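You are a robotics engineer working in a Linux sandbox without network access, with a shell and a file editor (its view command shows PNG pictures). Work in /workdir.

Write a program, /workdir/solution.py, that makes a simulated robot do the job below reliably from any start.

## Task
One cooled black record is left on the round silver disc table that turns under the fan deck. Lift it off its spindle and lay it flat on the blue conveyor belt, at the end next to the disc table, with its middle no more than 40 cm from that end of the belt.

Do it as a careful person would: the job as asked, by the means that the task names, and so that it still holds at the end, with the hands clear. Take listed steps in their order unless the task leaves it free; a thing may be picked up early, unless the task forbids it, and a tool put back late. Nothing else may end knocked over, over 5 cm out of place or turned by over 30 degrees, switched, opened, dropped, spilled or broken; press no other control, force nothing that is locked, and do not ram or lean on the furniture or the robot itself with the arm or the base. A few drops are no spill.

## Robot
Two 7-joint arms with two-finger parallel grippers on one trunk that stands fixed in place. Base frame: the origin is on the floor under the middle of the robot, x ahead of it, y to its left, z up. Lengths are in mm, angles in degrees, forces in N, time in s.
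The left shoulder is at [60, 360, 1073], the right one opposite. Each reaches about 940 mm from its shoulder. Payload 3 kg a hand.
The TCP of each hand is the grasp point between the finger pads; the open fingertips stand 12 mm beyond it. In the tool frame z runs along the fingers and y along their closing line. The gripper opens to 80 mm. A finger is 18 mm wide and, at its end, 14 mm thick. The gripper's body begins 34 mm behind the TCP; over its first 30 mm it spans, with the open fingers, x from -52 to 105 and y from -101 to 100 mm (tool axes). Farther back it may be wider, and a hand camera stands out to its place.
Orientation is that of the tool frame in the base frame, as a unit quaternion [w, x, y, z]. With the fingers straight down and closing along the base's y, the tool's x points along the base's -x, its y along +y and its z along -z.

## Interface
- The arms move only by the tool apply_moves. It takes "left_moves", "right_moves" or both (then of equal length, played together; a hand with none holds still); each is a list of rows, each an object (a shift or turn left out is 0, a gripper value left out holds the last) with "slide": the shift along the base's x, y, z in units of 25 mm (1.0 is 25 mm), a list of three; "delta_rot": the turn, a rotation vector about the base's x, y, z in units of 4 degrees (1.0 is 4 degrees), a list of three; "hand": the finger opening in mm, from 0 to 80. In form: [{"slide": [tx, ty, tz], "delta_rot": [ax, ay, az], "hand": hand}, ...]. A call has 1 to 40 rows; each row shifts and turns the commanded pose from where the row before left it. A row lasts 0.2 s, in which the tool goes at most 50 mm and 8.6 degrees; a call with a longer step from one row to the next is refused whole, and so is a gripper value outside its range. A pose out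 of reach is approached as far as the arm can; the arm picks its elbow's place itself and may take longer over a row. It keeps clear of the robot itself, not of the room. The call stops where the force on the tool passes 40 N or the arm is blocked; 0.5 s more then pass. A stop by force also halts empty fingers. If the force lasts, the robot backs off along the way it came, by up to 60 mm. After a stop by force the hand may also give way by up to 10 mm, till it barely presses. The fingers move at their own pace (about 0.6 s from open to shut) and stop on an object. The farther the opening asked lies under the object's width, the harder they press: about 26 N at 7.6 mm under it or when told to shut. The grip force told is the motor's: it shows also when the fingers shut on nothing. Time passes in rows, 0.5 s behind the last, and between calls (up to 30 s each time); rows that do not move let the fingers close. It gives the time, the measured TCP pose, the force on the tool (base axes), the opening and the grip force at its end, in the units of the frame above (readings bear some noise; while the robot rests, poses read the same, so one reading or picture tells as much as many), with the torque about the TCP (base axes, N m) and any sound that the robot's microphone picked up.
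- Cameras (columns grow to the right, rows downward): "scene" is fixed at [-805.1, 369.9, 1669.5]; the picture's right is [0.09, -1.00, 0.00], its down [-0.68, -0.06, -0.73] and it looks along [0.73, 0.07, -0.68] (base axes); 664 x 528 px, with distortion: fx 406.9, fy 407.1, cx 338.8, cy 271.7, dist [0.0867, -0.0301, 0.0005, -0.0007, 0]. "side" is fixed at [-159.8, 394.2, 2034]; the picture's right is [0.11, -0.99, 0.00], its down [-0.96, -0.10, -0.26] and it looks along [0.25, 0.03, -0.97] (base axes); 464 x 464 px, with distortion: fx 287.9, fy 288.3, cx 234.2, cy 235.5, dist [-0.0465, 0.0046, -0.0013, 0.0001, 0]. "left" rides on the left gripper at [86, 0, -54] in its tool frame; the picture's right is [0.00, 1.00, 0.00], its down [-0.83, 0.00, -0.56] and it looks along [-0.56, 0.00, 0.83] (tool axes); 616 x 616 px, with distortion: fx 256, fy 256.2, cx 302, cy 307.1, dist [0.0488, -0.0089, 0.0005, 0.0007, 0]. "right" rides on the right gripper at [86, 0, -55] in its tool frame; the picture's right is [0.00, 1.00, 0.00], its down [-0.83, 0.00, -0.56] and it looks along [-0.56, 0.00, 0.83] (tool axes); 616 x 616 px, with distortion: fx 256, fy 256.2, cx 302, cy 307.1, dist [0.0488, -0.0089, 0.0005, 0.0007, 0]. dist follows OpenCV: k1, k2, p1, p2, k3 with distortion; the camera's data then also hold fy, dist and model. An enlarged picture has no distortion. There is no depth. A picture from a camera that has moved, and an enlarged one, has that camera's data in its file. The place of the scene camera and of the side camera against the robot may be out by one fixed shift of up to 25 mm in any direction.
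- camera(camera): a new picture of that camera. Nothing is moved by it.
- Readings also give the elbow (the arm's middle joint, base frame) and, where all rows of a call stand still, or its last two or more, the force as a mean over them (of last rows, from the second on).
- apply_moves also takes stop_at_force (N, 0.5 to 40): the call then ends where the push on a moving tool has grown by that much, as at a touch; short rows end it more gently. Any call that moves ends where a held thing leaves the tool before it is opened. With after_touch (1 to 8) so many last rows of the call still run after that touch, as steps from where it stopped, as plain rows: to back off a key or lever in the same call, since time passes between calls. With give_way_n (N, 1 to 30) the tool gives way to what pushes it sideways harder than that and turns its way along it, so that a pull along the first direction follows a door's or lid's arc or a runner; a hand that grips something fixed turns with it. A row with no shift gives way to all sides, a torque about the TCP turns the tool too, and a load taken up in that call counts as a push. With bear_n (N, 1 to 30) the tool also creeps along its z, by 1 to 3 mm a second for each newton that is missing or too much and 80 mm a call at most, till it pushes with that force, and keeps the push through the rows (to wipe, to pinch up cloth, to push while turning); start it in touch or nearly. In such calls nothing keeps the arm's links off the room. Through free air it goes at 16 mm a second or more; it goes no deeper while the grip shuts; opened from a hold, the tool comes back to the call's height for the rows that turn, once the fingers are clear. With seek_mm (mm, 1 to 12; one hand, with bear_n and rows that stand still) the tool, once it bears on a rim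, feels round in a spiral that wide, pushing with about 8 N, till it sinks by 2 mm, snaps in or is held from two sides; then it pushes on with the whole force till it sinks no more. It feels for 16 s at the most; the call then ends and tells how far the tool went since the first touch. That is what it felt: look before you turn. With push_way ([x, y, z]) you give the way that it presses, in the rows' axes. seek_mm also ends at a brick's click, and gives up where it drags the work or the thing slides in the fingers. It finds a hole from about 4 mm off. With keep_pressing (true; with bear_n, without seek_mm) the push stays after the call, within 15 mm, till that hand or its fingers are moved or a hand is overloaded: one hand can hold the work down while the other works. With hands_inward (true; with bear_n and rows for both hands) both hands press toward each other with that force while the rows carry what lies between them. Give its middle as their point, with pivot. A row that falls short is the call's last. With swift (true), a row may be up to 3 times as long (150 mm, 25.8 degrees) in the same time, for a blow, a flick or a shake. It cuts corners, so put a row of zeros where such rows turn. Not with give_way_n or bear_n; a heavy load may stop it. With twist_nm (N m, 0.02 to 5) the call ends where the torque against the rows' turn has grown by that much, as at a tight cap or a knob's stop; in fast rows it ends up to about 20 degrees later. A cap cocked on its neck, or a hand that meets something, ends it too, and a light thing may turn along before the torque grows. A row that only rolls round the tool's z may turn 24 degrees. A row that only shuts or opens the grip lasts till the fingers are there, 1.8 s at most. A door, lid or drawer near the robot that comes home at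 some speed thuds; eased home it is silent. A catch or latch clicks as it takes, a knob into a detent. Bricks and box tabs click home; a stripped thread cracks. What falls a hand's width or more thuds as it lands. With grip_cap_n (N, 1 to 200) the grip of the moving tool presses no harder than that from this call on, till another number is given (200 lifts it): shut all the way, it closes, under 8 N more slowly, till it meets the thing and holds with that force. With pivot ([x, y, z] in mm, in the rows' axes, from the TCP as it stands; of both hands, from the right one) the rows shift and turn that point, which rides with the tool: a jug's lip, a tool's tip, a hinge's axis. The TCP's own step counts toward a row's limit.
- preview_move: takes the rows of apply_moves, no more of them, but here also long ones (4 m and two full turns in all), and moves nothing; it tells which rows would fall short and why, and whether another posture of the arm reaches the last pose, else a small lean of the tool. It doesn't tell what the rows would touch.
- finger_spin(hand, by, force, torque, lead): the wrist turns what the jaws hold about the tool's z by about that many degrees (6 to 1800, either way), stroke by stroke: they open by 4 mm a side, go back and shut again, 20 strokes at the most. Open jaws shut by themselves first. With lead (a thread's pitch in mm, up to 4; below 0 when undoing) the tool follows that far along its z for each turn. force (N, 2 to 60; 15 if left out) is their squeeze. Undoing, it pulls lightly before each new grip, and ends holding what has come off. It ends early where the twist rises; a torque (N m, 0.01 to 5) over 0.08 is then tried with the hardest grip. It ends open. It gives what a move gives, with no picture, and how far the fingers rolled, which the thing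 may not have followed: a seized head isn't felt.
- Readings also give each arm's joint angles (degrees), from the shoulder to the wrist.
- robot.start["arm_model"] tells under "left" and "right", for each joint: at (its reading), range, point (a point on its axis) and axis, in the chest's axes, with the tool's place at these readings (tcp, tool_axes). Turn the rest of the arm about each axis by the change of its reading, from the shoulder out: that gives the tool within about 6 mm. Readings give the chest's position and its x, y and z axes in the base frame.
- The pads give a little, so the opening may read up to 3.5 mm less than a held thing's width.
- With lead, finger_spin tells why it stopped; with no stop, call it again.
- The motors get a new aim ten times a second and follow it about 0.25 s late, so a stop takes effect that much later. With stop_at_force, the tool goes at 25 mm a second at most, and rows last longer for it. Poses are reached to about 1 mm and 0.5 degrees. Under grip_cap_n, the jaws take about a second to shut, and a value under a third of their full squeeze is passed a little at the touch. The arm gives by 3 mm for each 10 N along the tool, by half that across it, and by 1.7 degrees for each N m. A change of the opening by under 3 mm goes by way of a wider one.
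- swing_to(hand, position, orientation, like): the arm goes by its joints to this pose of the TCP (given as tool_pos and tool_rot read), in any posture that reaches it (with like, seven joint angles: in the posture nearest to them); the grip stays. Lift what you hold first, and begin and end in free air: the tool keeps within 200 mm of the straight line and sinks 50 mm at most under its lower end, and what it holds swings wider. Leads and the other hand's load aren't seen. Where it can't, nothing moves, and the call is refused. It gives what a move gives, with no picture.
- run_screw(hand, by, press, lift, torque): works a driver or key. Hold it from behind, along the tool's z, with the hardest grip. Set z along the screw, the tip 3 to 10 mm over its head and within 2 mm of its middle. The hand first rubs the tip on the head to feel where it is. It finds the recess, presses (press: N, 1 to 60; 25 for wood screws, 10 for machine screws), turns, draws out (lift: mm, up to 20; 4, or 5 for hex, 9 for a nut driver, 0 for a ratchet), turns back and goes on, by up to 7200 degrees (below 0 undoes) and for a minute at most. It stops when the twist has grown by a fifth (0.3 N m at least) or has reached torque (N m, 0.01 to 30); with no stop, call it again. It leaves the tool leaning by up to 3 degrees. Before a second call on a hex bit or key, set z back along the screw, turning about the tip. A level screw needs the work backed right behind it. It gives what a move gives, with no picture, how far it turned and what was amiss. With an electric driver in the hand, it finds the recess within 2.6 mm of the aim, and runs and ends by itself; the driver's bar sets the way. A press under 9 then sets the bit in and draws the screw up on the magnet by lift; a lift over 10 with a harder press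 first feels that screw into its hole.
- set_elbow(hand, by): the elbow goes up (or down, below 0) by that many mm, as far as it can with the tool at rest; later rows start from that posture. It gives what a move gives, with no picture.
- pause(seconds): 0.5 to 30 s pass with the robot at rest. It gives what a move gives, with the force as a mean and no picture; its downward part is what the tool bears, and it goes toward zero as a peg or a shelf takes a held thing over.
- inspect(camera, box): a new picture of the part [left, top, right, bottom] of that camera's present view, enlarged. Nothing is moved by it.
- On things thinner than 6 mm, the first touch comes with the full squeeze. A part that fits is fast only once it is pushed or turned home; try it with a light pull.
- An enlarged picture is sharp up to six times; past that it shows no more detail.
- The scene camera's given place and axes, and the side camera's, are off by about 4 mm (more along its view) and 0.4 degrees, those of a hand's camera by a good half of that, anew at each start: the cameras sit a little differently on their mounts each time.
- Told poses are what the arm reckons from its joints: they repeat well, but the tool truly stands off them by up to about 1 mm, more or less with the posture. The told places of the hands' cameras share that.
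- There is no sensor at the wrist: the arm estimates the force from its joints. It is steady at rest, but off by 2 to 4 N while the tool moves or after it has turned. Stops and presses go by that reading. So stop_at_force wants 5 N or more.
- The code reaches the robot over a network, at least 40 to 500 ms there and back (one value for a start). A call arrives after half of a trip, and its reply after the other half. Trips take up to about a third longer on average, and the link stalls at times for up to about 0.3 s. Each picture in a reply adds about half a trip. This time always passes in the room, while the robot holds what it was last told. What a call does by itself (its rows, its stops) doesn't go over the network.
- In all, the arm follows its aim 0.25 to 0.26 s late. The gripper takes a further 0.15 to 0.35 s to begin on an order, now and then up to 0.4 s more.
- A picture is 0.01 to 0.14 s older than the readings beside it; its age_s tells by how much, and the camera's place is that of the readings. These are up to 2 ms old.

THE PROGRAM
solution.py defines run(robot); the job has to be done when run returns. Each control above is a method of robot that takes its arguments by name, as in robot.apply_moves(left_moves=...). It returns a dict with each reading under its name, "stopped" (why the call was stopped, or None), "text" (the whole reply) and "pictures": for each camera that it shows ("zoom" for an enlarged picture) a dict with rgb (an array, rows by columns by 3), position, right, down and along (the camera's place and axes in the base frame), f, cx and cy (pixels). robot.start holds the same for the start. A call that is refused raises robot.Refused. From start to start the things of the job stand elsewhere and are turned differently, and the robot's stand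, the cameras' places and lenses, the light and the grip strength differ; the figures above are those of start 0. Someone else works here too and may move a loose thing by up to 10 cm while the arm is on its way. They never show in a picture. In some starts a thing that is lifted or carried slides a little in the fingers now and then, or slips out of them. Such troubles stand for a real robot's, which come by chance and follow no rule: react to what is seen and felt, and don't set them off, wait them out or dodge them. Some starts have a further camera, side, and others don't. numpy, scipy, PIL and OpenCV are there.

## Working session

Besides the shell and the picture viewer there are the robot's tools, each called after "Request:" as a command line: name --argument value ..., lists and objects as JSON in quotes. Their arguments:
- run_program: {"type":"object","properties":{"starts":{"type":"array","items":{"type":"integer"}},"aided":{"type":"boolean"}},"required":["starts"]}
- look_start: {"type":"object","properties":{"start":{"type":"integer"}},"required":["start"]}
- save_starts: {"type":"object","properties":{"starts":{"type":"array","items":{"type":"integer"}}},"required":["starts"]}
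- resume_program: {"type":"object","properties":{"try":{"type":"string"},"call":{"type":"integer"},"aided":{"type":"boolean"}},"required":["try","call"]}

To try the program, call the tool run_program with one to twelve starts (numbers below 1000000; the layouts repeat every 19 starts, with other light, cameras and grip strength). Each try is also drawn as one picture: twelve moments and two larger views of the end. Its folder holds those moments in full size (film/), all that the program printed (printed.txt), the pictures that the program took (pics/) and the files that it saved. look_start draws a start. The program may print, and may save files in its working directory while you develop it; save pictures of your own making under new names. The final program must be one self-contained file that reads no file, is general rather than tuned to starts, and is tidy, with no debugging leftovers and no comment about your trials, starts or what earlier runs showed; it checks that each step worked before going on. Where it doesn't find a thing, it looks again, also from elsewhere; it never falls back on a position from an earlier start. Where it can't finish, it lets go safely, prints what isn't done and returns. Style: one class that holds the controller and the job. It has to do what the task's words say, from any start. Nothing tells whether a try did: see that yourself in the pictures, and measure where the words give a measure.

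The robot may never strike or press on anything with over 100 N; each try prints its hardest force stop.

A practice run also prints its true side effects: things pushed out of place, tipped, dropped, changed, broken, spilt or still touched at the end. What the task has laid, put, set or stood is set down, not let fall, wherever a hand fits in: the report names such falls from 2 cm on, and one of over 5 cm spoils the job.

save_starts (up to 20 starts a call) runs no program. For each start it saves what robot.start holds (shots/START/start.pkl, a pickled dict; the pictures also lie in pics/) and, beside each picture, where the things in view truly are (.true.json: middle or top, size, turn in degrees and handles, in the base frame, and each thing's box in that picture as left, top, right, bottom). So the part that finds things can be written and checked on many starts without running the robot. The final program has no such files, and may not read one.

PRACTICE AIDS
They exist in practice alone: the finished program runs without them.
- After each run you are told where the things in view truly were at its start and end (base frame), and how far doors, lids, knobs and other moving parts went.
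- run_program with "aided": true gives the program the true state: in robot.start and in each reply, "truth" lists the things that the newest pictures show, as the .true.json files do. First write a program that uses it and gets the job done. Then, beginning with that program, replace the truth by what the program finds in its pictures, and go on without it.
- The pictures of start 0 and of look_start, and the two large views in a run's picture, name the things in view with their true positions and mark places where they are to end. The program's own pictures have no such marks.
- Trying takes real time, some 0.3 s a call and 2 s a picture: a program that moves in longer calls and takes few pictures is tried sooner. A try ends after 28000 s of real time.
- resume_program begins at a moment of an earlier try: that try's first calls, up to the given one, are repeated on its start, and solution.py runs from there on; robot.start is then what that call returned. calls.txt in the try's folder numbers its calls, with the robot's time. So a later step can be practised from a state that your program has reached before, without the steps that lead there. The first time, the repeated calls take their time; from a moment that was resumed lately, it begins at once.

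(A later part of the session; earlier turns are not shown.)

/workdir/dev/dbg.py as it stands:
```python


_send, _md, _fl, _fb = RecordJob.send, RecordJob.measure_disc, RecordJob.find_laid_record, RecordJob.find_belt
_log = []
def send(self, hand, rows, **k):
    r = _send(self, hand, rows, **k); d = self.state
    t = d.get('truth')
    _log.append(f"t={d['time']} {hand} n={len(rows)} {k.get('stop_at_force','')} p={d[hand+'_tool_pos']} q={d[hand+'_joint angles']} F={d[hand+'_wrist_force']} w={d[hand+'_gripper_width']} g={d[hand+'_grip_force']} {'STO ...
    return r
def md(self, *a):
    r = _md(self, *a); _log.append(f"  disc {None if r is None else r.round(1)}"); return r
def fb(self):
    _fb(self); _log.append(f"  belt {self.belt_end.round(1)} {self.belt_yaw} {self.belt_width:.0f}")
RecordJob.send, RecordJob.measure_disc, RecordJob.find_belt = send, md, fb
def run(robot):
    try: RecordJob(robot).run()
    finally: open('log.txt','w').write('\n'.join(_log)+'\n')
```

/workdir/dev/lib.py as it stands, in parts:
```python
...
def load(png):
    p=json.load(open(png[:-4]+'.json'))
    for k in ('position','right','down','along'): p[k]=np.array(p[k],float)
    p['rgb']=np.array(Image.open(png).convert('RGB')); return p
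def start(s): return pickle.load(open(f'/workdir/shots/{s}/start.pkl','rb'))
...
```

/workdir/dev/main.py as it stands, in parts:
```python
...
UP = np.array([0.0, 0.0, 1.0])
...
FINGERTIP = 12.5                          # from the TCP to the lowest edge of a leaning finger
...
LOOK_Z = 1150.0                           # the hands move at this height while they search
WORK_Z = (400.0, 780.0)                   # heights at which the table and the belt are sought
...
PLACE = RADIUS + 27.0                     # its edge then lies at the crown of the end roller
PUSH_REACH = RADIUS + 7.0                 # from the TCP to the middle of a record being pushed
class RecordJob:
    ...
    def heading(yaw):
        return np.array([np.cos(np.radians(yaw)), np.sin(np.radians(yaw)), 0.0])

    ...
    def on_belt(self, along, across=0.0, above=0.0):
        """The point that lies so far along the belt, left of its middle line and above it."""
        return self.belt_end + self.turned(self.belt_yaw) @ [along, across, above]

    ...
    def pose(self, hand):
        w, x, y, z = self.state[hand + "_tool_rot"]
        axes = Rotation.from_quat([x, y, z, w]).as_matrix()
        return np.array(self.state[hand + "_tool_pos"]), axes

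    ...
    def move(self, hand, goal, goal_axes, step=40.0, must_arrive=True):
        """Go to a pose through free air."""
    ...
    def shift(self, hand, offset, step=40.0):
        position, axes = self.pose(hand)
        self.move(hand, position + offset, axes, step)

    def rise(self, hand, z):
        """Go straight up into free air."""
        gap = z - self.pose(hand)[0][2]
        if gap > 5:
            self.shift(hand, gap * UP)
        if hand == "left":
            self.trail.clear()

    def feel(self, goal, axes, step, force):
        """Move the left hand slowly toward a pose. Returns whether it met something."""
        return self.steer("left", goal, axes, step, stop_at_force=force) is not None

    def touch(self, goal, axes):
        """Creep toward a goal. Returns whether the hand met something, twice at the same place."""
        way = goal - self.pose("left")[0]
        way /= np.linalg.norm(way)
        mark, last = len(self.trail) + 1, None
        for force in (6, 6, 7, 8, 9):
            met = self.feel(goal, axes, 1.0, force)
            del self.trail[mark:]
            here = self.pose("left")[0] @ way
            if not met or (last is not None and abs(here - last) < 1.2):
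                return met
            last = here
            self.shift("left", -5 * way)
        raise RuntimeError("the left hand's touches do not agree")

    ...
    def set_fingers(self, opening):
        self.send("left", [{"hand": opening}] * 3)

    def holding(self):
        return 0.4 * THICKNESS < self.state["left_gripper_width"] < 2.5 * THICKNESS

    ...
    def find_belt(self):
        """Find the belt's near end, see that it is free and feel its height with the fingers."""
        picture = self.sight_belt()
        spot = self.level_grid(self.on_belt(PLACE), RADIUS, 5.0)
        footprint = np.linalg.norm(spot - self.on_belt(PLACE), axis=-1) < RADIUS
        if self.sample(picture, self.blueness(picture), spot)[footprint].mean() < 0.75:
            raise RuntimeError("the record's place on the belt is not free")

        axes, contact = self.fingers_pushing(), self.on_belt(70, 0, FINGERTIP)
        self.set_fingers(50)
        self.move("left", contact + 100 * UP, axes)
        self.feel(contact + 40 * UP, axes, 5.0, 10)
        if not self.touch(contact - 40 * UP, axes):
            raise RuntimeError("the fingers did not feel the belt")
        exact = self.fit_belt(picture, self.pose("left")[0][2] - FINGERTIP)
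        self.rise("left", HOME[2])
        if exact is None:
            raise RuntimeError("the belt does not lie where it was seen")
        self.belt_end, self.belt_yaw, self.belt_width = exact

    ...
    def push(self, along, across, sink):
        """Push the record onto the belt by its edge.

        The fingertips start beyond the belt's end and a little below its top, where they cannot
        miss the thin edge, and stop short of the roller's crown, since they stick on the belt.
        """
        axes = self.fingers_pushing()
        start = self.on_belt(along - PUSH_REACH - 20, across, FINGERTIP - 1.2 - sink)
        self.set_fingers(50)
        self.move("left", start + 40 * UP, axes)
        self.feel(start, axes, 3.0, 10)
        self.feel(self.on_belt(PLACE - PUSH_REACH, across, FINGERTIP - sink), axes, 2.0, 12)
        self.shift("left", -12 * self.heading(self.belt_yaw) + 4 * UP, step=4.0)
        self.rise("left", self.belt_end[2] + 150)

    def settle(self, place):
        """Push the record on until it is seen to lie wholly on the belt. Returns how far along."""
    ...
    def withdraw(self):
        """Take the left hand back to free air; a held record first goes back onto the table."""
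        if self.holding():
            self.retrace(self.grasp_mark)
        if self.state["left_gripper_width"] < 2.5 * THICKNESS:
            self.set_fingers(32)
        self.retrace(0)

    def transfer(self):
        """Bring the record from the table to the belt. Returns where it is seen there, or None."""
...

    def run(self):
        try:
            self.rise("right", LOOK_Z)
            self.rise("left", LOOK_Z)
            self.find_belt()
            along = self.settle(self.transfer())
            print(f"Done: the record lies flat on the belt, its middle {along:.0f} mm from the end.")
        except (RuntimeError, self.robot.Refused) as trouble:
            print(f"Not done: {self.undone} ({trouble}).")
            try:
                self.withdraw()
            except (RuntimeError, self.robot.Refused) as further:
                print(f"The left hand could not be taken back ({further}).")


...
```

```bash
cd /workdir; python3 - <<'EOF'
import pickle
s=open('dev/main.py').read()
def rep(a,b):
    global s
    assert s.count(a)==1,a
    s=s.replace(a,b)
rep("met = self.feel(goal, axes, 1.0, force)","met = self.feel(goal, axes, 0.6, force)")
rep('self.shift("left", -5 * way)','self.shift("left", -4 * way)')
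rep("FINGERTIP - 1.2 - sink)","FINGERTIP - 0.8 - sink)")
rep('''        self.set_fingers(50)
        self.move("left", start + 40 * UP, axes)''','''        finish = self.on_belt(PLACE - PUSH_REACH, across, FINGERTIP + 0.6 - sink)
        self.set_fingers(50)
        self.move("left", start + 40 * UP, axes)''')
rep("self.feel(self.on_belt(PLACE - PUSH_REACH, across, FINGERTIP - sink), axes, 2.0, 12)","self.feel(finish, axes, 1.5, 12)")
rep('''print(f"Done: the record lies flat on the belt, its middle {along:.0f} mm from the end.")''','''print(f"Done: the record lies flat on the belt, {along:.0f} mm from its end.")''')
open('dev/main.py','w').write(s)
modes={5:'empty',7:'abort',9:'slip_lift',1:'slip_belt',3:'views',10:'views',0:'abort_lay',2:'slip_lane'}
key={round(pickle.load(open(f'shots/{k}/start.pkl','rb'))['left_tool_pos'][0],1):m for k,m in modes.items()}
assert len(key)==len(modes)
open('dev/fault.py','w').write(f'''
_KEY={key!r}
_run=run
def run(robot):
    x=robot.start['left_tool_pos'][0]; mode=_KEY[min(_KEY,key=lambda k:abs(k-x))]; print('MODE',mode)
    J=RecordJob; n=dict(c=0)
    def once():
        n['c']+=1; return n['c']==1
    sf,mr,mv,lay=J.set_fingers,J.move_record,J.move,J.lay
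    if mode=='empty':
        def f(self,o):
            if o==0 and once(): self.shift('left',30*self.heading(101)); 
            sf(self,o)
        J.set_fingers=f
    if mode=='abort':
        def f(self,way,step):
            if len(way)>3:
                mr(self,way[:5],step); raise RuntimeError('injected')
            return mr(self,way,step)
        J.move_record=f
    if mode=='abort_lay':
        def f(self): raise RuntimeError('injected')
        J.lay=f
    if mode in('slip_lift','slip_belt','slip_lane'):
        def f(self,way,step):
            if (len(way)==1)==(mode=='slip_lift') and once():
                if mode=='slip_lift': mr(self,[(way[0][0]-20*UP,way[0][1])],step)
                else: mr(self,way if mode=='slip_belt' else way[:2],step)
                sf(self,12); self.shift('left',-30*self.pose('left')[1][:,2]); sf(self,0)
                return self.holding()
            return mr(self,way,step)
        J.move_record=f
    if mode=='views':
        fd,fb=J.find_discs,J.fit_belt
        def g(self,p,lo,hi):
            r=fd(self,p,lo,hi); print('discs',p['position'].round(),[a.round(1) for a in r]); k='t' if hi==WORK_Z[1] else 'b'; n[k]=n.get(k,0)+1
            return r if n[k]>=(5 if k=='t' else 3) else []
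        def h(self,p,z):
            r=fb(self,p,z); print('belt',p['position'].round(),r); n['w']=n.get('w',0)+1
            return None if n['w'] in (2,4,6) else r
        J.find_discs,J.fit_belt=g,h
    _run(robot)
''')
EOF
cat dev/main.py dev/dbg.py dev/fault.py > solution.py; python3 -c "import solution"
```

```text
(no output)
```

Request:
run_program --starts '[5,7,9,1,3,10,0,2]' --aided true

```text
start 5: the program ran to its end; ended at 215 s after 93 calls; force stops 0; side effects: none; picture: runs/019_start5/film.png
truly, at the start (base frame, mm): vinyl record middle [307.0, -236.0, 607.0], turned 45.0 degrees; conveyor infeed top [117.0, 902.0, 520.0], turned 45.0 degrees; cooling fan middle [617.0, -320.0, 844.0], turned to 0.0 degrees (shut 0.0, open 360.0)
truly, at the end (base frame, mm): vinyl record middle [83.0, 845.0, 521.0], turned 154.0 degrees; conveyor infeed top [117.0, 902.0, 520.0], turned 45.0 degrees; cooling fan middle [617.0, -320.0, 844.0], turned to 0.0 degrees (shut 0.0, open 360.0)
truly, parts that move: cooling fan turns from 0 (shut) to 360 (open) degrees: 0 at the start, 0 to 0 on the way, 0 at the end; mesh gate turns from 0 (shut) to 110 (open) degrees: 0 at the start, 0 to 0 on the way, 0 at the end
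MODE empty
Done: the record lies flat on the belt, 177 mm from its end.

start 7: the program ran to its end; ended at 121 s after 55 calls; force stops 0; side effects: none; picture: runs/019_start7/film.png
truly, at the start (base frame, mm): vinyl record middle [307.0, -236.0, 607.0], turned 45.0 degrees; conveyor infeed top [117.0, 902.0, 520.0], turned 45.0 degrees; cooling fan middle [617.0, -320.0, 844.0], turned to 0.0 degrees (shut 0.0, open 360.0)
truly, at the end (base frame, mm): vinyl record middle [307.0, -236.0, 607.0], turned 45.0 degrees; conveyor infeed top [117.0, 902.0, 520.0], turned 45.0 degrees; cooling fan middle [617.0, -320.0, 844.0], turned to 0.0 degrees (shut 0.0, open 360.0)
truly, parts that move: cooling fan turns from 0 (shut) to 360 (open) degrees: 0 at the start, 0 to 0 on the way, 0 at the end; mesh gate turns from 0 (shut) to 110 (open) degrees: 0 at the start, 0 to 0 on the way, 0 at the end
MODE abort
Not done: the record is still on the disc table (injected).

start 9: the program ran to its end; ended at 185 s after 97 calls; force stops 0; side effects: none; picture: runs/019_start9/film.png
truly, at the start (base frame, mm): vinyl record middle [307.0, -236.0, 607.0], turned 45.0 degrees; conveyor infeed top [117.0, 902.0, 520.0], turned 45.0 degrees; cooling fan middle [617.0, -320.0, 844.0], turned to 0.0 degrees (shut 0.0, open 360.0)
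truly, at the end (base frame, mm): vinyl record middle [79.0, 849.0, 521.0], turned 154.0 degrees; conveyor infeed top [117.0, 902.0, 520.0], turned 45.0 degrees; cooling fan middle [617.0, -320.0, 844.0], turned to 0.0 degrees (shut 0.0, open 360.0)
truly, parts that move: cooling fan turns from 0 (shut) to 360 (open) degrees: 0 at the start, 0 to 0 on the way, 0 at the end; mesh gate turns from 0 (shut) to 110 (open) degrees: 0 at the start, 0 to 0 on the way, 0 at the end
MODE slip_lift
Done: the record lies flat on the belt, 179 mm from its end.

start 1: the program ran to its end; ended at 143 s after 67 calls; force stops 0; side effects: none; picture: runs/019_start1/film.png
truly, at the start (base frame, mm): vinyl record middle [519.0, -165.0, 607.0], turned 45.0 degrees; conveyor infeed top [329.0, 972.0, 520.0], turned 45.0 degrees; cooling fan middle [829.0, -250.0, 844.0], turned to 0.0 degrees (shut 0.0, open 360.0)
truly, at the end (base frame, mm): vinyl record middle [291.0, 912.0, 521.0], turned 153.0 degrees; conveyor infeed top [329.0, 972.0, 520.0], turned 45.0 degrees; cooling fan middle [829.0, -250.0, 844.0], turned to 0.0 degrees (shut 0.0, open 360.0)
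truly, parts that move: cooling fan turns from 0 (shut) to 360 (open) degrees: 0 at the start, 0 to 0 on the way, 0 at the end
MODE slip_belt
Done: the record lies flat on the belt, 175 mm from its end.

start 3: the program ran to its end; ended at 172 s after 88 calls; force stops 0; side effects: none; picture: runs/019_start3/film.png
truly, at the start (base frame, mm): vinyl record middle [519.0, -165.0, 607.0], turned 45.0 degrees; conveyor infeed top [329.0, 972.0, 520.0], turned 45.0 degrees; cooling fan middle [829.0, -250.0, 844.0], turned to 0.0 degrees (shut 0.0, open 360.0)
truly, at the end (base frame, mm): vinyl record middle [291.0, 919.0, 521.0], turned 155.0 degrees; conveyor infeed top [329.0, 972.0, 520.0], turned 45.0 degrees; cooling fan middle [829.0, -250.0, 844.0], turned to 0.0 degrees (shut 0.0, open 360.0)
truly, parts that move: cooling fan turns from 0 (shut) to 360 (open) degrees: 0 at the start, 0 to 0 on the way, 0 at the end
MODE views
belt [ 401.  450. 1250.] (array([176.85861253, 758.28541961, 590.        ]), np.float64(45.25), np.float64(646.800488800342))
belt [ 211.  794. 1100.] (array([162.36527803, 798.83158097, 590.        ]), np.float64(45.5), np.float64(629.2676812525117))
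belt [ 401.  450. 1250.] (array([173.22731237, 759.13161868, 590.        ]), np.float64(45.75), np.float64(648.8185080708773))
belt [ 222.  808. 1101.] (array([164.72995839, 800.49548335, 590.        ]), np.float64(45.5), np.float64(630.7595203951221))
belt [ 418.  582. 1279.] (array([182.19797043, 775.2616459 , 590.        ]), np.float64(45.5), np.float64(649.9214414929781))
belt [ 245.  840. 1100.] (array([168.99294672, 806.37879279, 590.        ]), np.float64(45.5), np.float64(630.6375527713426))
belt [ 450.  519. 1300.] (array([180.27020386, 768.76990103, 590.        ]), np.float64(45.25), np.float64(651.9779427524281))
belt [ 260.  847. 1100.] (array([171.77071563, 806.12502596, 590.        ]), np.float64(45.75), np.float64(630.1170017820242))
belt [ 260.  847. 1100.] (array([159.47483805, 800.68460999, 520.4       ]), np.float64(45.75), np.float64(717.0559173575293))
discs [ 400.  -40. 1250.] [array([ 518.9, -169. ,  604. ])]
discs [ 330. -151. 1250.] [array([ 521.3, -168.3,  602.5])]
discs [ 521.  -60. 1251.] [array([ 519. , -167.7,  603.3])]
discs [ 380.   60. 1300.] [array([ 518.9, -167.7,  603.6])]
discs [ 450. -350. 1249.] [array([ 519.1, -165.8,  599.7])]
discs [ 244.  888. 1001.] [array([251.7, 872.4, 517.1])]
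discs [ 373.  846. 1080.] [array([248.5, 871.7, 517.5])]
discs [ 128.  914. 1080.] [array([251.8, 872.4, 516.2])]
discs [ 243.  888. 1001.] [array([290.3, 918.7, 517.6])]
Done: the record lies flat on the belt, 176 mm from its end.

start 10: the program ran to its end; ended at 81 s after 37 calls; force stops 0; side effects: none; picture: runs/019_start10/film.png
truly, at the start (base frame, mm): vinyl record middle [307.0, -236.0, 607.0], turned 45.0 degrees; conveyor infeed top [117.0, 902.0, 520.0], turned 45.0 degrees; cooling fan middle [617.0, -320.0, 844.0], turned to 0.0 degrees (shut 0.0, open 360.0)
truly, at the end (base frame, mm): vinyl record middle [307.0, -236.0, 607.0], turned 45.0 degrees; conveyor infeed top [117.0, 902.0, 520.0], turned 45.0 degrees; cooling fan middle [617.0, -320.0, 844.0], turned to 0.0 degrees (shut 0.0, open 360.0)
truly, parts that move: cooling fan turns from 0 (shut) to 360 (open) degrees: 0 at the start, 0 to 0 on the way, 0 at the end
MODE views
belt [ 400.  450. 1250.] (array([ -7.5, 705.3, 590. ]), np.float64(45.0), np.float64(649.1240251292504))
belt [  28.  741. 1100.] (array([-43.35957238, 732.45739519, 590.        ]), np.float64(45.25), np.float64(627.4513015743905))
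belt [ 401.  450. 1251.] (array([ -7.86892296, 703.33696554, 590.        ]), np.float64(45.25), np.float64(651.0170026444723))
belt [  44.  753. 1100.] (array([-40.40707657, 734.49529627, 590.        ]), np.float64(45.5), np.float64(625.791799797882))
belt [ 420.  580. 1281.] (array([ -5.6, 720.5, 590. ]), np.float64(45.0), np.float64(649.1240251292504))
belt [  56.  784. 1099.] (array([-38.46074202, 739.90729082, 590.        ]), np.float64(45.25), np.float64(623.8195957397172))
belt [ 451.  518. 1300.] (array([ -3.2, 714.8, 590. ]), np.float64(45.0), np.float64(653.3666658163698))
belt [  74.  793. 1101.] (array([-35.62055394, 741.81050052, 590.        ]), np.float64(45.25), np.float64(625.8113122153223))
belt [  74.  793. 1101.] (array([-49.824644  , 734.16824748, 520.5       ]), np.float64(45.5), np.float64(712.1256069305432))
discs [ 401.  -40. 1250.] [array([ 307.2, -237.8,  606.8])]
discs [ 331. -151. 1250.] [array([ 307.2, -237.8,  605.9])]
discs [ 520.  -60. 1251.] [array([ 307.9, -236.5,  608.6])]
discs [ 380.   60. 1301.] [array([ 306.9, -236.6,  608.9])]
discs [ 452. -348. 1250.] []
Not done: the record was not taken off the disc table (no record was seen on the disc table).

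start 0: the program ran to its end; ended at 127 s after 61 calls; force stops 0; side effects: none; picture: runs/019_start0/film.png
truly, at the start (base frame, mm): vinyl record middle [342.0, -129.0, 607.0], turned 45.0 degrees; conveyor infeed top [152.0, 1008.0, 520.0], turned 45.0 degrees; cooling fan middle [653.0, -214.0, 844.0], turned to 0.0 degrees (shut 0.0, open 360.0)
truly, at the end (base frame, mm): vinyl record middle [342.0, -129.0, 607.0], turned 45.0 degrees; conveyor infeed top [152.0, 1008.0, 520.0], turned 45.0 degrees; cooling fan middle [653.0, -214.0, 844.0], turned to 0.0 degrees (shut 0.0, open 360.0)
truly, parts that move: cooling fan turns from 0 (shut) to 360 (open) degrees: 0 at the start, 0 to 0 on the way, 0 at the end; mesh gate turns from 0 (shut) to 110 (open) degrees: 0 at the start, 0 to 0 on the way, 0 at the end
MODE abort_lay
Not done: the record is still on the disc table (injected).

start 2: the program ran to its end; ended at 143 s after 73 calls; force stops 0; side effects: disc on the floor; disc was dropped, not set down; vinyl record was let fall 63 cm into its place; picture: runs/019_start2/film.png
truly, at the start (base frame, mm): vinyl record middle [378.0, -165.0, 607.0], turned 45.0 degrees; conveyor infeed top [187.0, 972.0, 520.0], turned 45.0 degrees; cooling fan middle [688.0, -250.0, 844.0], turned to 0.0 degrees (shut 0.0, open 360.0)
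truly, at the end (base frame, mm): vinyl record middle [517.0, 284.0, 1.0], turned 144.0 degrees; conveyor infeed top [187.0, 972.0, 520.0], turned 45.0 degrees; cooling fan middle [688.0, -250.0, 844.0], turned to 0.0 degrees (shut 0.0, open 360.0)
truly, parts that move: cooling fan turns from 0 (shut) to 360 (open) degrees: 0 at the start, 0 to 0 on the way, 0 at the end
MODE slip_lane
Not done: the record slipped from the fingers and is not in its place (no record was seen on the disc table).
```

```bash
cd /workdir; python3 - <<'EOF'
s=open('dev/main.py').read()
a=s[s.index("    def run(self):"):s.index("\n\ndef run(robot):")]
b='''    def give_up(self, trouble):
        try:
            self.withdraw()
        except (RuntimeError, self.robot.Refused) as further:
            trouble = f"{trouble}; then {further}"
            if self.holding():
                self.undone = "the record is still in the left hand, with no safe place to let go"
        print(f"Not done: {self.undone} ({trouble}).")

    def run(self):
        try:
            self.rise("right", LOOK_Z)
            self.rise("left", LOOK_Z)
            self.find_belt()
            along = self.settle(self.transfer())
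        except (RuntimeError, self.robot.Refused) as trouble:
            self.give_up(trouble)
        else:
            print(f"Done: the record lies flat on the belt, {along:.0f} mm from its end.")
'''
s=s.replace(a,b)
open('dev/main.py','w').write(s)
EOF
cp dev/main.py solution.py; python3 -c "import solution"; awk 'length>100' solution.py; python3 -m pyflakes solution.py 2>&1 | head; wc -l solution.py; tail -75 solution.py
```

```text
python3.13: No module named pyflakes
616 solution.py
        axes = self.fingers_pushing()
        start = self.on_belt(along - PUSH_REACH - 20, across, FINGERTIP - 0.8 - sink)
        finish = self.on_belt(PLACE - PUSH_REACH, across, FINGERTIP + 0.6 - sink)
        self.set_fingers(50)
        self.move("left", start + 40 * UP, axes)
        self.feel(start, axes, 3.0, 10)
        self.feel(finish, axes, 1.5, 12)
        self.shift("left", -12 * self.heading(self.belt_yaw) + 4 * UP, step=4.0)
        self.rise("left", self.belt_end[2] + 150)

    def settle(self, place):
        """Push the record on until it is seen to lie wholly on the belt. Returns how far along."""
        for attempt in range(4):
            if place is None:
                raise RuntimeError("it was not seen lying flat there")
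            along, across = place
            if abs(across) > self.belt_width / 2 - RADIUS:
                raise RuntimeError("it lies over the belt's side")
            if along > RADIUS + 10:
                return along
            if attempt < 3:
                self.push(along, across, 0.6 * attempt)
                place = self.find_laid_record()
        raise RuntimeError("it still overhangs the belt's end")

    def withdraw(self):
        """Take the left hand back to free air; a held record first goes back onto the table."""
        if self.holding():
            self.retrace(self.grasp_mark)
        if self.state["left_gripper_width"] < 2.5 * THICKNESS:
            self.set_fingers(32)
        self.retrace(0)

    def transfer(self):
        """Bring the record from the table to the belt. Returns where it is seen there, or None."""
        for _ in range(4):
            self.go_home()
            record = self.find_record()
            self.undone = "the record is still on the disc table"
            if not self.pick(record):
                self.withdraw()
            elif self.carry(record):
                self.lay()
                return self.find_laid_record()
            else:
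                self.undone = "the record slipped from the fingers and is not in its place"
                self.withdraw()
                place = self.find_laid_record()
                if place is not None:
                    return place
        raise RuntimeError("the fingers got no firm hold of it")

    def give_up(self, trouble):
        try:
            self.withdraw()
        except (RuntimeError, self.robot.Refused) as further:
            trouble = f"{trouble}; then {further}"
            if self.holding():
                self.undone = "the record is still in the left hand, with no safe place to let go"
        print(f"Not done: {self.undone} ({trouble}).")

    def run(self):
        try:
            self.rise("right", LOOK_Z)
            self.rise("left", LOOK_Z)
            self.find_belt()
            along = self.settle(self.transfer())
        except (RuntimeError, self.robot.Refused) as trouble:
            self.give_up(trouble)
        else:
            print(f"Done: the record lies flat on the belt, {along:.0f} mm from its end.")


def run(robot):
    RecordJob(robot).run()
```

Request:
run_program --starts '[1000,1001,1002,1003,1004,1005,1006,1007,1008,1009,1010,1011]'

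```text
start 1000: the program ran to its end; ended at 144 s after 64 calls; force stops 0; side effects: none; picture: runs/020_start1000/film.png
truly, at the start (base frame, mm): vinyl record middle [378.0, -235.0, 607.0], turned 45.0 degrees; conveyor infeed top [187.0, 902.0, 520.0], turned 45.0 degrees; cooling fan middle [688.0, -320.0, 844.0], turned to 0.0 degrees (shut 0.0, open 360.0)
truly, at the end (base frame, mm): vinyl record middle [143.0, 838.0, 521.0], turned 154.0 degrees; conveyor infeed top [187.0, 902.0, 520.0], turned 45.0 degrees; cooling fan middle [688.0, -320.0, 844.0], turned to 0.0 degrees (shut 0.0, open 360.0)
truly, parts that move: cooling fan turns from 0 (shut) to 360 (open) degrees: 0 at the start, 0 to 0 on the way, 0 at the end
Done: the record lies flat on the belt, 167 mm from its end.

start 1001: the program ran to its end; ended at 143 s after 64 calls; force stops 0; side effects: none; picture: runs/020_start1001/film.png
truly, at the start (base frame, mm): vinyl record middle [519.0, -165.0, 607.0], turned 45.0 degrees; conveyor infeed top [329.0, 972.0, 520.0], turned 45.0 degrees; cooling fan middle [829.0, -250.0, 844.0], turned to 0.0 degrees (shut 0.0, open 360.0)
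truly, at the end (base frame, mm): vinyl record middle [301.0, 907.0, 521.0], turned 153.0 degrees; conveyor infeed top [329.0, 972.0, 520.0], turned 45.0 degrees; cooling fan middle [829.0, -250.0, 844.0], turned to 0.0 degrees (shut 0.0, open 360.0)
truly, parts that move: cooling fan turns from 0 (shut) to 360 (open) degrees: 0 at the start, 0 to 0 on the way, 0 at the end
Done: the record lies flat on the belt, 176 mm from its end.

start 1002: the program ran to its end; ended at 159 s after 64 calls; force stops 0; side effects: none; picture: runs/020_start1002/film.png
truly, at the start (base frame, mm): vinyl record middle [307.0, -165.0, 607.0], turned 45.0 degrees; conveyor infeed top [117.0, 972.0, 520.0], turned 45.0 degrees; cooling fan middle [617.0, -250.0, 844.0], turned to 0.0 degrees (shut 0.0, open 360.0)
truly, at the end (base frame, mm): vinyl record middle [83.0, 913.0, 521.0], turned 153.0 degrees; conveyor infeed top [117.0, 972.0, 520.0], turned 45.0 degrees; cooling fan middle [617.0, -250.0, 844.0], turned to 0.0 degrees (shut 0.0, open 360.0)
truly, parts that move: cooling fan turns from 0 (shut) to 360 (open) degrees: 0 at the start, 0 to 0 on the way, 0 at the end; mesh gate turns from 0 (shut) to 110 (open) degrees: 0 at the start, 0 to 0 on the way, 0 at the end
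Done: the record lies flat on the belt, 176 mm from its end.

start 1003: the program ran to its end; ended at 142 s after 64 calls; force stops 0; side effects: none; picture: runs/020_start1003/film.png
truly, at the start (base frame, mm): vinyl record middle [378.0, -235.0, 607.0], turned 45.0 degrees; conveyor infeed top [187.0, 902.0, 520.0], turned 45.0 degrees; cooling fan middle [688.0, -320.0, 844.0], turned to 0.0 degrees (shut 0.0, open 360.0)
truly, at the end (base frame, mm): vinyl record middle [155.0, 841.0, 521.0], turned 154.0 degrees; conveyor infeed top [187.0, 902.0, 520.0], turned 45.0 degrees; cooling fan middle [688.0, -320.0, 844.0], turned to 0.0 degrees (shut 0.0, open 360.0)
truly, parts that move: cooling fan turns from 0 (shut) to 360 (open) degrees: 0 at the start, 0 to 0 on the way, 0 at the end
Done: the record lies flat on the belt, 176 mm from its end.

start 1004: the program ran to its end; ended at 156 s after 64 calls; force stops 0; side effects: none; picture: runs/020_start1004/film.png
truly, at the start (base frame, mm): vinyl record middle [519.0, -165.0, 607.0], turned 45.0 degrees; conveyor infeed top [329.0, 972.0, 520.0], turned 45.0 degrees; cooling fan middle [829.0, -250.0, 844.0], turned to 0.0 degrees (shut 0.0, open 360.0)
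truly, at the end (base frame, mm): vinyl record middle [300.0, 909.0, 521.0], turned 153.0 degrees; conveyor infeed top [329.0, 972.0, 520.0], turned 45.0 degrees; cooling fan middle [829.0, -250.0, 844.0], turned to 0.0 degrees (shut 0.0, open 360.0)
truly, parts that move: cooling fan turns from 0 (shut) to 360 (open) degrees: 0 at the start, 0 to 0 on the way, 0 at the end
Done: the record lies flat on the belt, 178 mm from its end.

start 1005: the program ran to its end; ended at 142 s after 64 calls; force stops 0; side effects: none; picture: runs/020_start1005/film.png
truly, at the start (base frame, mm): vinyl record middle [378.0, -235.0, 607.0], turned 45.0 degrees; conveyor infeed top [187.0, 902.0, 520.0], turned 45.0 degrees; cooling fan middle [688.0, -320.0, 844.0], turned to 0.0 degrees (shut 0.0, open 360.0)
truly, at the end (base frame, mm): vinyl record middle [146.0, 848.0, 521.0], turned 155.0 degrees; conveyor infeed top [187.0, 902.0, 520.0], turned 45.0 degrees; cooling fan middle [688.0, -320.0, 844.0], turned to 0.0 degrees (shut 0.0, open 360.0)
truly, parts that move: cooling fan turns from 0 (shut) to 360 (open) degrees: 0 at the start, 0 to 0 on the way, 0 at the end
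Done: the record lies flat on the belt, 175 mm from its end.

start 1006: the program ran to its end; ended at 148 s after 64 calls; force stops 0; side effects: none; picture: runs/020_start1006/film.png
truly, at the start (base frame, mm): vinyl record middle [378.0, -165.0, 607.0], turned 45.0 degrees; conveyor infeed top [188.0, 972.0, 520.0], turned 45.0 degrees; cooling fan middle [688.0, -250.0, 844.0], turned to 0.0 degrees (shut 0.0, open 360.0)
truly, at the end (base frame, mm): vinyl record middle [151.0, 918.0, 521.0], turned 154.0 degrees; conveyor infeed top [188.0, 972.0, 520.0], turned 45.0 degrees; cooling fan middle [688.0, -250.0, 844.0], turned to 0.0 degrees (shut 0.0, open 360.0)
truly, parts that move: cooling fan turns from 0 (shut) to 360 (open) degrees: 0 at the start, 0 to 0 on the way, 0 at the end
Done: the record lies flat on the belt, 179 mm from its end.

start 1007: the program ran to its end; ended at 145 s after 64 calls; force stops 0; side effects: none; picture: runs/020_start1007/film.png
truly, at the start (base frame, mm): vinyl record middle [342.0, -129.0, 607.0], turned 45.0 degrees; conveyor infeed top [152.0, 1008.0, 520.0], turned 45.0 degrees; cooling fan middle [653.0, -214.0, 844.0], turned to 0.0 degrees (shut 0.0, open 360.0)
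truly, at the end (base frame, mm): vinyl record middle [115.0, 950.0, 521.0], turned 153.0 degrees; conveyor infeed top [152.0, 1008.0, 520.0], turned 45.0 degrees; cooling fan middle [653.0, -214.0, 844.0], turned to 0.0 degrees (shut 0.0, open 360.0)
truly, parts that move: cooling fan turns from 0 (shut) to 360 (open) degrees: 0 at the start, 0 to 0 on the way, 0 at the end; mesh gate turns from 0 (shut) to 110 (open) degrees: 0 at the start, 0 to 0 on the way, 0 at the end
Done: the record lies flat on the belt, 176 mm from its end.

start 1008: the program ran to its end; ended at 156 s after 64 calls; force stops 0; side effects: none; picture: runs/020_start1008/film.png
truly, at the start (base frame, mm): vinyl record middle [519.0, -165.0, 607.0], turned 45.0 degrees; conveyor infeed top [329.0, 972.0, 520.0], turned 45.0 degrees; cooling fan middle [829.0, -250.0, 844.0], turned to 0.0 degrees (shut 0.0, open 360.0)
truly, at the end (base frame, mm): vinyl record middle [295.0, 911.0, 521.0], turned 154.0 degrees; conveyor infeed top [329.0, 972.0, 520.0], turned 45.0 degrees; cooling fan middle [829.0, -250.0, 844.0], turned to 0.0 degrees (shut 0.0, open 360.0)
truly, parts that move: cooling fan turns from 0 (shut) to 360 (open) degrees: 0 at the start, 0 to 0 on the way, 0 at the end
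Done: the record lies flat on the belt, 177 mm from its end.

start 1009: the program ran to its end; ended at 137 s after 64 calls; force stops 0; side effects: none; picture: runs/020_start1009/film.png
truly, at the start (base frame, mm): vinyl record middle [378.0, -165.0, 607.0], turned 45.0 degrees; conveyor infeed top [188.0, 972.0, 520.0], turned 45.0 degrees; cooling fan middle [688.0, -250.0, 844.0], turned to 0.0 degrees (shut 0.0, open 360.0)
truly, at the end (base frame, mm): vinyl record middle [149.0, 909.0, 521.0], turned 154.0 degrees; conveyor infeed top [188.0, 972.0, 520.0], turned 45.0 degrees; cooling fan middle [688.0, -250.0, 844.0], turned to 0.0 degrees (shut 0.0, open 360.0)
truly, parts that move: cooling fan turns from 0 (shut) to 360 (open) degrees: 0 at the start, 0 to 0 on the way, 0 at the end
Done: the record lies flat on the belt, 172 mm from its end.

start 1010: the program ran to its end; ended at 146 s after 64 calls; force stops 0; side effects: none; picture: runs/020_start1010/film.png
truly, at the start (base frame, mm): vinyl record middle [519.0, -165.0, 607.0], turned 45.0 degrees; conveyor infeed top [329.0, 972.0, 520.0], turned 45.0 degrees; cooling fan middle [829.0, -250.0, 844.0], turned to 0.0 degrees (shut 0.0, open 360.0)
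truly, at the end (base frame, mm): vinyl record middle [291.0, 919.0, 521.0], turned 153.0 degrees; conveyor infeed top [329.0, 972.0, 520.0], turned 45.0 degrees; cooling fan middle [829.0, -250.0, 844.0], turned to 0.0 degrees (shut 0.0, open 360.0)
truly, parts that move: cooling fan turns from 0 (shut) to 360 (open) degrees: 0 at the start, 0 to 0 on the way, 0 at the end
Done: the record lies flat on the belt, 178 mm from its end.

start 1011: the program ran to its end; ended at 157 s after 64 calls; force stops 0; side effects: none; picture: runs/020_start1011/film.png
truly, at the start (base frame, mm): vinyl record middle [378.0, -235.0, 607.0], turned 45.0 degrees; conveyor infeed top [187.0, 902.0, 520.0], turned 45.0 degrees; cooling fan middle [688.0, -320.0, 844.0], turned to 0.0 degrees (shut 0.0, open 360.0)
truly, at the end (base frame, mm): vinyl record middle [150.0, 848.0, 521.0], turned 154.0 degrees; conveyor infeed top [187.0, 902.0, 520.0], turned 45.0 degrees; cooling fan middle [688.0, -320.0, 844.0], turned to 0.0 degrees (shut 0.0, open 360.0)
truly, parts that move: cooling fan turns from 0 (shut) to 360 (open) degrees: 0 at the start, 0 to 0 on the way, 0 at the end
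Done: the record lies flat on the belt, 176 mm from its end.
```

```bash
cd /workdir && cmp solution.py dev/main.py && echo same && wc -l solution.py && ls runs | tail -30 && ls runs/020_start1000
```

```text
same
616 solution.py
017_start305
017_start307
017_start310
017_start311
018_start14
018_start304
018_start305
018_start307
018_start310
018_start311
019_start0
019_start1
019_start10
019_start2
019_start3
019_start5
019_start7
019_start9
020_start1000
020_start1001
020_start1002
020_start1003
020_start1004
020_start1005
020_start1006
020_start1007
020_start1008
020_start1009
020_start1010
020_start1011
calls.txt
film
film.png
pics
printed.txt
solution.py
```

```bash
cd /workdir && cat solution.py | sed -n 1,330p
```

```text
"""Lift the record off the disc table and lay it flat on the near end of the blue belt.

The right hand serves as a camera above the table. The left hand pinches the record's edge with
level fingers, lays the record down over the belt's end and then pushes it wholly onto the belt.
Lengths are in mm, angles in degrees and forces in N, all in the base frame.
"""
import cv2
import numpy as np
from scipy.ndimage import gaussian_filter1d
from scipy.spatial.transform import Rotation

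UP = np.array([0.0, 0.0, 1.0])

# The robot.
FINGERTIP = 12.5                          # from the TCP to the lowest edge of a leaning finger
WRIST = 210.0                             # from the TCP back to the wrist
SHOULDER = np.array([60.0, 360.0, 0.0])   # the left shoulder, seen from above
HOME = np.array([430.0, 520.0, 900.0])    # a free place in front of the left shoulder
LANE_X = 400.0                            # from here on a level hand clears the robot's own bench
CARRY_Z = 860.0                           # the record passes over the bench and the belt's rails
LOOK_Z = 1150.0                           # the hands move at this height while they search
WORK_Z = (400.0, 780.0)                   # heights at which the table and the belt are sought

# Camera places to search from: x, y, z, yaw and lean from straight down.
TABLE_VIEWS = [(400, -40, 1250, 0, 0), (330, -150, 1250, 0, 0), (520, -60, 1250, 0, 0),
               (380, 60, 1300, 0, 0), (450, -350, 1250, 0, 0)]
BELT_VIEWS = [(400, 450, 1250, 60, 19), (400, 450, 1250, 0, 0), (420, 580, 1280, 80, 19),
              (450, 520, 1300, 30, 19)]

# The job.
RADIUS = 151.0                            # a twelve-inch record
THICKNESS = 2.0
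BITE = (3.0, 22.0)                        # least and most that the TCP reaches in over its edge
LIFT = 25.0                               # enough to clear the spindle
LIMIT = 400.0                             # farthest that its middle may lie from the belt's end
PLACE = RADIUS + 27.0                     # its edge then lies at the crown of the end roller
PUSH_REACH = RADIUS + 7.0                 # from the TCP to the middle of a record being pushed


class RecordJob:
    """Controls the two arms and does the job. A step that fails raises RuntimeError."""

    def __init__(self, robot):
        self.robot = robot
        self.state = dict(robot.start)
        self.mounts = {hand: self.camera_mount(hand) for hand in ("left", "right")}
        self.trail = []           # the left hand's way since it was last in free air
        self.grasp_mark = 0       # length of the trail when the fingers shut
        self.belt_end = None      # middle of the belt's near end, at the height of its top
        self.belt_yaw = None      # direction from that end along the belt
        self.belt_width = None
        self.undone = "the record was not taken off the disc table"

    # ---------------------------------------------------------------- geometry

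    @staticmethod
    def heading(yaw):
        return np.array([np.cos(np.radians(yaw)), np.sin(np.radians(yaw)), 0.0])

    @staticmethod
    def bearing(vector):
        return np.degrees(np.arctan2(vector[1], vector[0]))

    @staticmethod
    def at_height(point, z):
        return np.array([point[0], point[1], z])

    @staticmethod
    def turned(yaw, pitch=0.0):
        return Rotation.from_euler("yz", [pitch, yaw], degrees=True).as_matrix()

    def fingers_down(self, yaw, pitch=0.0):
        """Tool axes with the fingers pointing down and closing across the given direction."""
        return self.turned(yaw, pitch) @ np.diag([-1.0, 1.0, -1.0])

    def fingers_level(self, yaw):
        """Tool axes with the fingers pointing in the given direction, one above the other."""
        return np.column_stack([self.heading(yaw - 90), -UP, self.heading(yaw)])

    def fingers_pushing(self):
        """Tool axes with the fingers across the belt, leaning so their front edges are lowest."""
        return self.fingers_down(self.belt_yaw, 4.0)

    def on_belt(self, along, across=0.0, above=0.0):
        """The point that lies so far along the belt, left of its middle line and above it."""
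        return self.belt_end + self.turned(self.belt_yaw) @ [along, across, above]

    def belt_place(self, point):
        """The inverse of on_belt."""
        return (point - self.belt_end) @ self.turned(self.belt_yaw)

    @staticmethod
    def lane(record, distance, z):
        """A point of the free lane that leads along the robot's bench from table to belt."""
        return np.array([max(record[0], LANE_X), record[1] + distance, z])

    # ---------------------------------------------------------------- motion

    def pose(self, hand):
        w, x, y, z = self.state[hand + "_tool_rot"]
        axes = Rotation.from_quat([x, y, z, w]).as_matrix()
        return np.array(self.state[hand + "_tool_pos"]), axes

    def send(self, hand, rows, **options):
        reply = self.robot.apply_moves(**{hand + "_moves": rows}, **options)
        self.state.update(reply)
        return reply["stopped"]

    def steer(self, hand, goal, goal_axes, step, **options):
        """Go straight toward a pose by so much a row. Returns why the arm stopped, or None."""
        position, axes = self.pose(hand)
        shift = goal - position
        spin = Rotation.from_matrix(goal_axes @ axes.T).as_rotvec(degrees=True)
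        count = int(max(np.linalg.norm(shift), 6 * np.linalg.norm(spin)) / step) + 1
        row = {"slide": (shift / count / 25).tolist(), "delta_rot": (spin / count / 4).tolist()}
        if hand == "left":
            self.trail.append((position, axes, max(step, 4.0)))
        for sent in range(0, count, 40):
            stopped = self.send(hand, [row] * min(40, count - sent), **options)
            if stopped:
                return stopped
        return None

    def move(self, hand, goal, goal_axes, step=40.0, must_arrive=True):
        """Go to a pose through free air."""
        stopped = self.steer(hand, goal, goal_axes, step)
        if stopped:
            raise RuntimeError(f"the {hand} arm was stopped: {stopped}")
        position, axes = self.pose(hand)
        twist = np.degrees(Rotation.from_matrix(goal_axes @ axes.T).magnitude())
        if must_arrive and (np.linalg.norm(goal - position) > 8 or twist > 4):
            raise RuntimeError(f"the {hand} arm does not reach {goal.round()}")

    def shift(self, hand, offset, step=40.0):
        position, axes = self.pose(hand)
        self.move(hand, position + offset, axes, step)

    def rise(self, hand, z):
        """Go straight up into free air."""
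        gap = z - self.pose(hand)[0][2]
        if gap > 5:
            self.shift(hand, gap * UP)
        if hand == "left":
            self.trail.clear()

    def feel(self, goal, axes, step, force):
        """Move the left hand slowly toward a pose. Returns whether it met something."""
        return self.steer("left", goal, axes, step, stop_at_force=force) is not None

    def touch(self, goal, axes):
        """Creep toward a goal. Returns whether the hand met something, twice at the same place."""
        way = goal - self.pose("left")[0]
        way /= np.linalg.norm(way)
        mark, last = len(self.trail) + 1, None
        for force in (6, 6, 7, 8, 9):
            met = self.feel(goal, axes, 0.6, force)
            del self.trail[mark:]
            here = self.pose("left")[0] @ way
            if not met or (last is not None and abs(here - last) < 1.2):
                return met
            last = here
            self.shift("left", -4 * way)
        raise RuntimeError("the left hand's touches do not agree")

    def retrace(self, mark):
        """Take the left hand back the way it came, to where its trail had the given length."""
        for position, axes, step in self.trail[mark:][::-1]:
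            self.move("left", position, axes, step)
        del self.trail[mark:]

    def set_fingers(self, opening):
        self.send("left", [{"hand": opening}] * 3)

    def holding(self):
        return 0.4 * THICKNESS < self.state["left_gripper_width"] < 2.5 * THICKNESS

    def move_record(self, way, step):
        """Take the held record through some poses. Returns whether it is still in the fingers."""
        try:
            for goal, axes in way:
                self.move("left", goal, axes, step)
                if not self.holding():
                    break
        except RuntimeError:
            self.state.update(self.robot.pause(seconds=0.5))
            if self.holding():
                raise
        return self.holding()

    # ---------------------------------------------------------------- cameras

    def camera_mount(self, hand):
        """Place and axes of a hand's camera in the tool frame."""
        picture = self.robot.start["pictures"][hand]
        position, axes = self.pose(hand)
        view = np.column_stack([picture["right"], picture["down"], picture["along"]])
        return axes.T @ (picture["position"] - position), axes.T @ view

    def look(self, hand):
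        return self.robot.camera(camera=hand)["pictures"][hand]

    def look_from(self, hand, place, yaw=0.0, lean=0.0):
        """Take a picture from a place, looking down, with the picture's bottom toward yaw."""
        offset, view = self.mounts[hand]
        downward = np.array([[0.0, 1.0, 0.0], [1.0, 0.0, 0.0], [0.0, 0.0, -1.0]])
        axes = self.turned(yaw, -lean) @ downward @ view.T
        self.move(hand, np.asarray(place, float) - axes @ offset, axes, must_arrive=False)
        if hand == "left":
            self.trail.clear()
        return self.look(hand)

    def enlarge(self, hand, picture, middle):
        """An enlarged picture of the record at the given place, or else the plain one."""
        corners = [middle + 1.7 * RADIUS * self.heading(a) for a in (45, 135, 225, 315)]
        pixels = self.project(picture, np.array(corners))
        size = picture["rgb"].shape[1::-1]
        low, high = np.clip(pixels.min(0), 0, size), np.clip(pixels.max(0), 0, size)
        try:
            reply = self.robot.inspect(camera=hand, box=[int(v) for v in (*low, *high)])
        except self.robot.Refused:
            return picture
        return reply["pictures"]["zoom"]

    @staticmethod
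    def project(picture, points):
        """Pixel columns and rows of points."""
        rays = points - picture["position"]
        depth = np.maximum(rays @ picture["along"], 1.0)
        x, y = rays @ picture["right"] / depth, rays @ picture["down"] / depth
        if picture.get("dist") is not None:
            k1, k2, p1, p2, k3 = picture["dist"]
            r2 = np.minimum(x * x + y * y, 3.0)
            gain = 1 + k1 * r2 + k2 * r2 ** 2 + k3 * r2 ** 3
            x, y = (x * gain + 2 * p1 * x * y + p2 * (r2 + 2 * x * x),
                    y * gain + 2 * p2 * x * y + p1 * (r2 + 2 * y * y))
        return np.stack([picture["cx"] + picture["f"] * x,
                         picture["cy"] + picture.get("fy", picture["f"]) * y], -1)

    def sample(self, picture, layer, points):
        """Values of a per-pixel layer of a picture at a grid of points; 0 outside the picture."""
        pixels = np.clip(self.project(picture, points), -9, 9999).astype(np.float32)
        return cv2.remap(layer.astype(np.float32), pixels, None, cv2.INTER_LINEAR)

    @staticmethod
    def level_grid(middle, half, pitch):
        ticks = np.arange(-half, half + pitch / 2, pitch)
        x, y = np.meshgrid(ticks, ticks)
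        return middle + np.stack([x, y, np.zeros_like(x)], -1)

    @staticmethod
    def brightness(picture):
        return np.sqrt(picture["rgb"].max(2) / 255.0)

    @staticmethod
    def blueness(picture):
        """Which pixels have the belt's colour."""
        smooth = cv2.GaussianBlur(picture["rgb"].astype(np.float32), (0, 0), 0.8)
        red, green, blue = np.moveaxis(smooth, 2, 0)
        return (blue > 1.25 * red + 12) & (blue > 1.08 * green + 6)

    @staticmethod
    def triangulate(sightings):
        """The point nearest to some sight lines, each a camera's place and a point on the line."""
        normal, moment = np.zeros((3, 3)), np.zeros(3)
        for camera, point in sightings:
            ray = (point - camera) / np.linalg.norm(point - camera)
            across = np.eye(3) - np.outer(ray, ray)
            normal += across
            moment += across @ camera
        return np.linalg.lstsq(normal, moment, rcond=None)[0]

    # ---------------------------------------------------------------- finding the record

    def find_discs(self, picture, low, high):
        """Middles of the black, record-sized discs between two heights, the clearest first."""
        camera, depth, pitch = picture["position"], 500.0, 2.5
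        grid = self.level_grid(camera - depth * UP, 580.0, pitch)
        image = cv2.GaussianBlur(self.sample(picture, self.brightness(picture), grid), (0, 0), 1.2)
        slope_y, slope_x = np.gradient(image)
        weight = 1 / (np.hypot(slope_x, slope_y) + 0.015)

        # Score rings of every size by how evenly the picture brightens outward across them.
        scale = RADIUS * depth / pitch
        sizes = np.arange(scale / (camera[2] - low), scale / (camera[2] - high) + 1)
        scores = []
        for size in sizes:
            y, x = np.mgrid[-int(size) - 2:int(size) + 3, -int(size) - 2:int(size) + 3]
            ring = np.maximum(0, 1 - np.abs(np.hypot(x, y) - size))
            ring /= ring.sum() * size
            scores.append(cv2.filter2D(slope_x * weight, -1, ring * x)
                          + cv2.filter2D(slope_y * weight, -1, ring * y))
        score, best_size = np.max(scores, 0), sizes[np.argmax(scores, 0)]

        discs = []
        for _ in range(5):
            row, column = np.unravel_index(score.argmax(), score.shape)
            size = best_size[row, column]
            guess = camera + (grid[row, column] - camera) * scale / size / depth
            middle = self.fit_disc(picture, guess)
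            if middle is not None and low < middle[2] < high:
                discs.append(middle)
            cv2.circle(score, (int(column), int(row)), int(size / 2), -1.0, -1)
        return discs

    def fit_disc(self, picture, middle):
        """Fit a level record to the edge near a guess; its size in the picture gives its height.

        Returns its middle, or None if the picture shows no black disc there.
        """
        camera, layer = picture["position"], self.brightness(picture)
        pixel = np.linalg.norm(middle - camera) / picture["f"]
        spokes = np.array([self.heading(a) for a in range(0, 360, 2)])
        basis = np.column_stack([spokes[:, :2], np.ones(len(spokes))])

        # Of the circles through three edge points, take the one that most others agree with.
        triples = np.random.default_rng(0).integers(0, 40, (360, 3)) + [0, 60, 120]
        triples = (triples + np.arange(360)[:, None]) % len(spokes)
        for reach in (18.0, 7.0):
            offsets = np.arange(-reach, reach + 0.1, 0.25)
            profiles = self.sample(picture, layer,
                                   middle + (RADIUS + offsets)[:, None] * spokes[:, None])
            rise = 4 * pixel * gaussian_filter1d(profiles, 4 * pixel, order=1, mode="nearest")
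            edge, clear = offsets[rise.argmax(1)], rise.max(1) > 0.015
            circles = np.linalg.solve(basis[triples], edge[triples][..., None])[..., 0]
            agree = (np.abs(circles @ basis.T - edge) < max(1.2, 0.8 * pixel)) & clear
            rim = agree[agree.sum(1).argmax()]
            if rim.mean() < 0.3:
                return None
            dx, dy, dr = np.linalg.lstsq(basis[rim], edge[rim], rcond=None)[0]
            middle = camera + (middle + [dx, dy, 0] - camera) * RADIUS / (RADIUS + dr)
```

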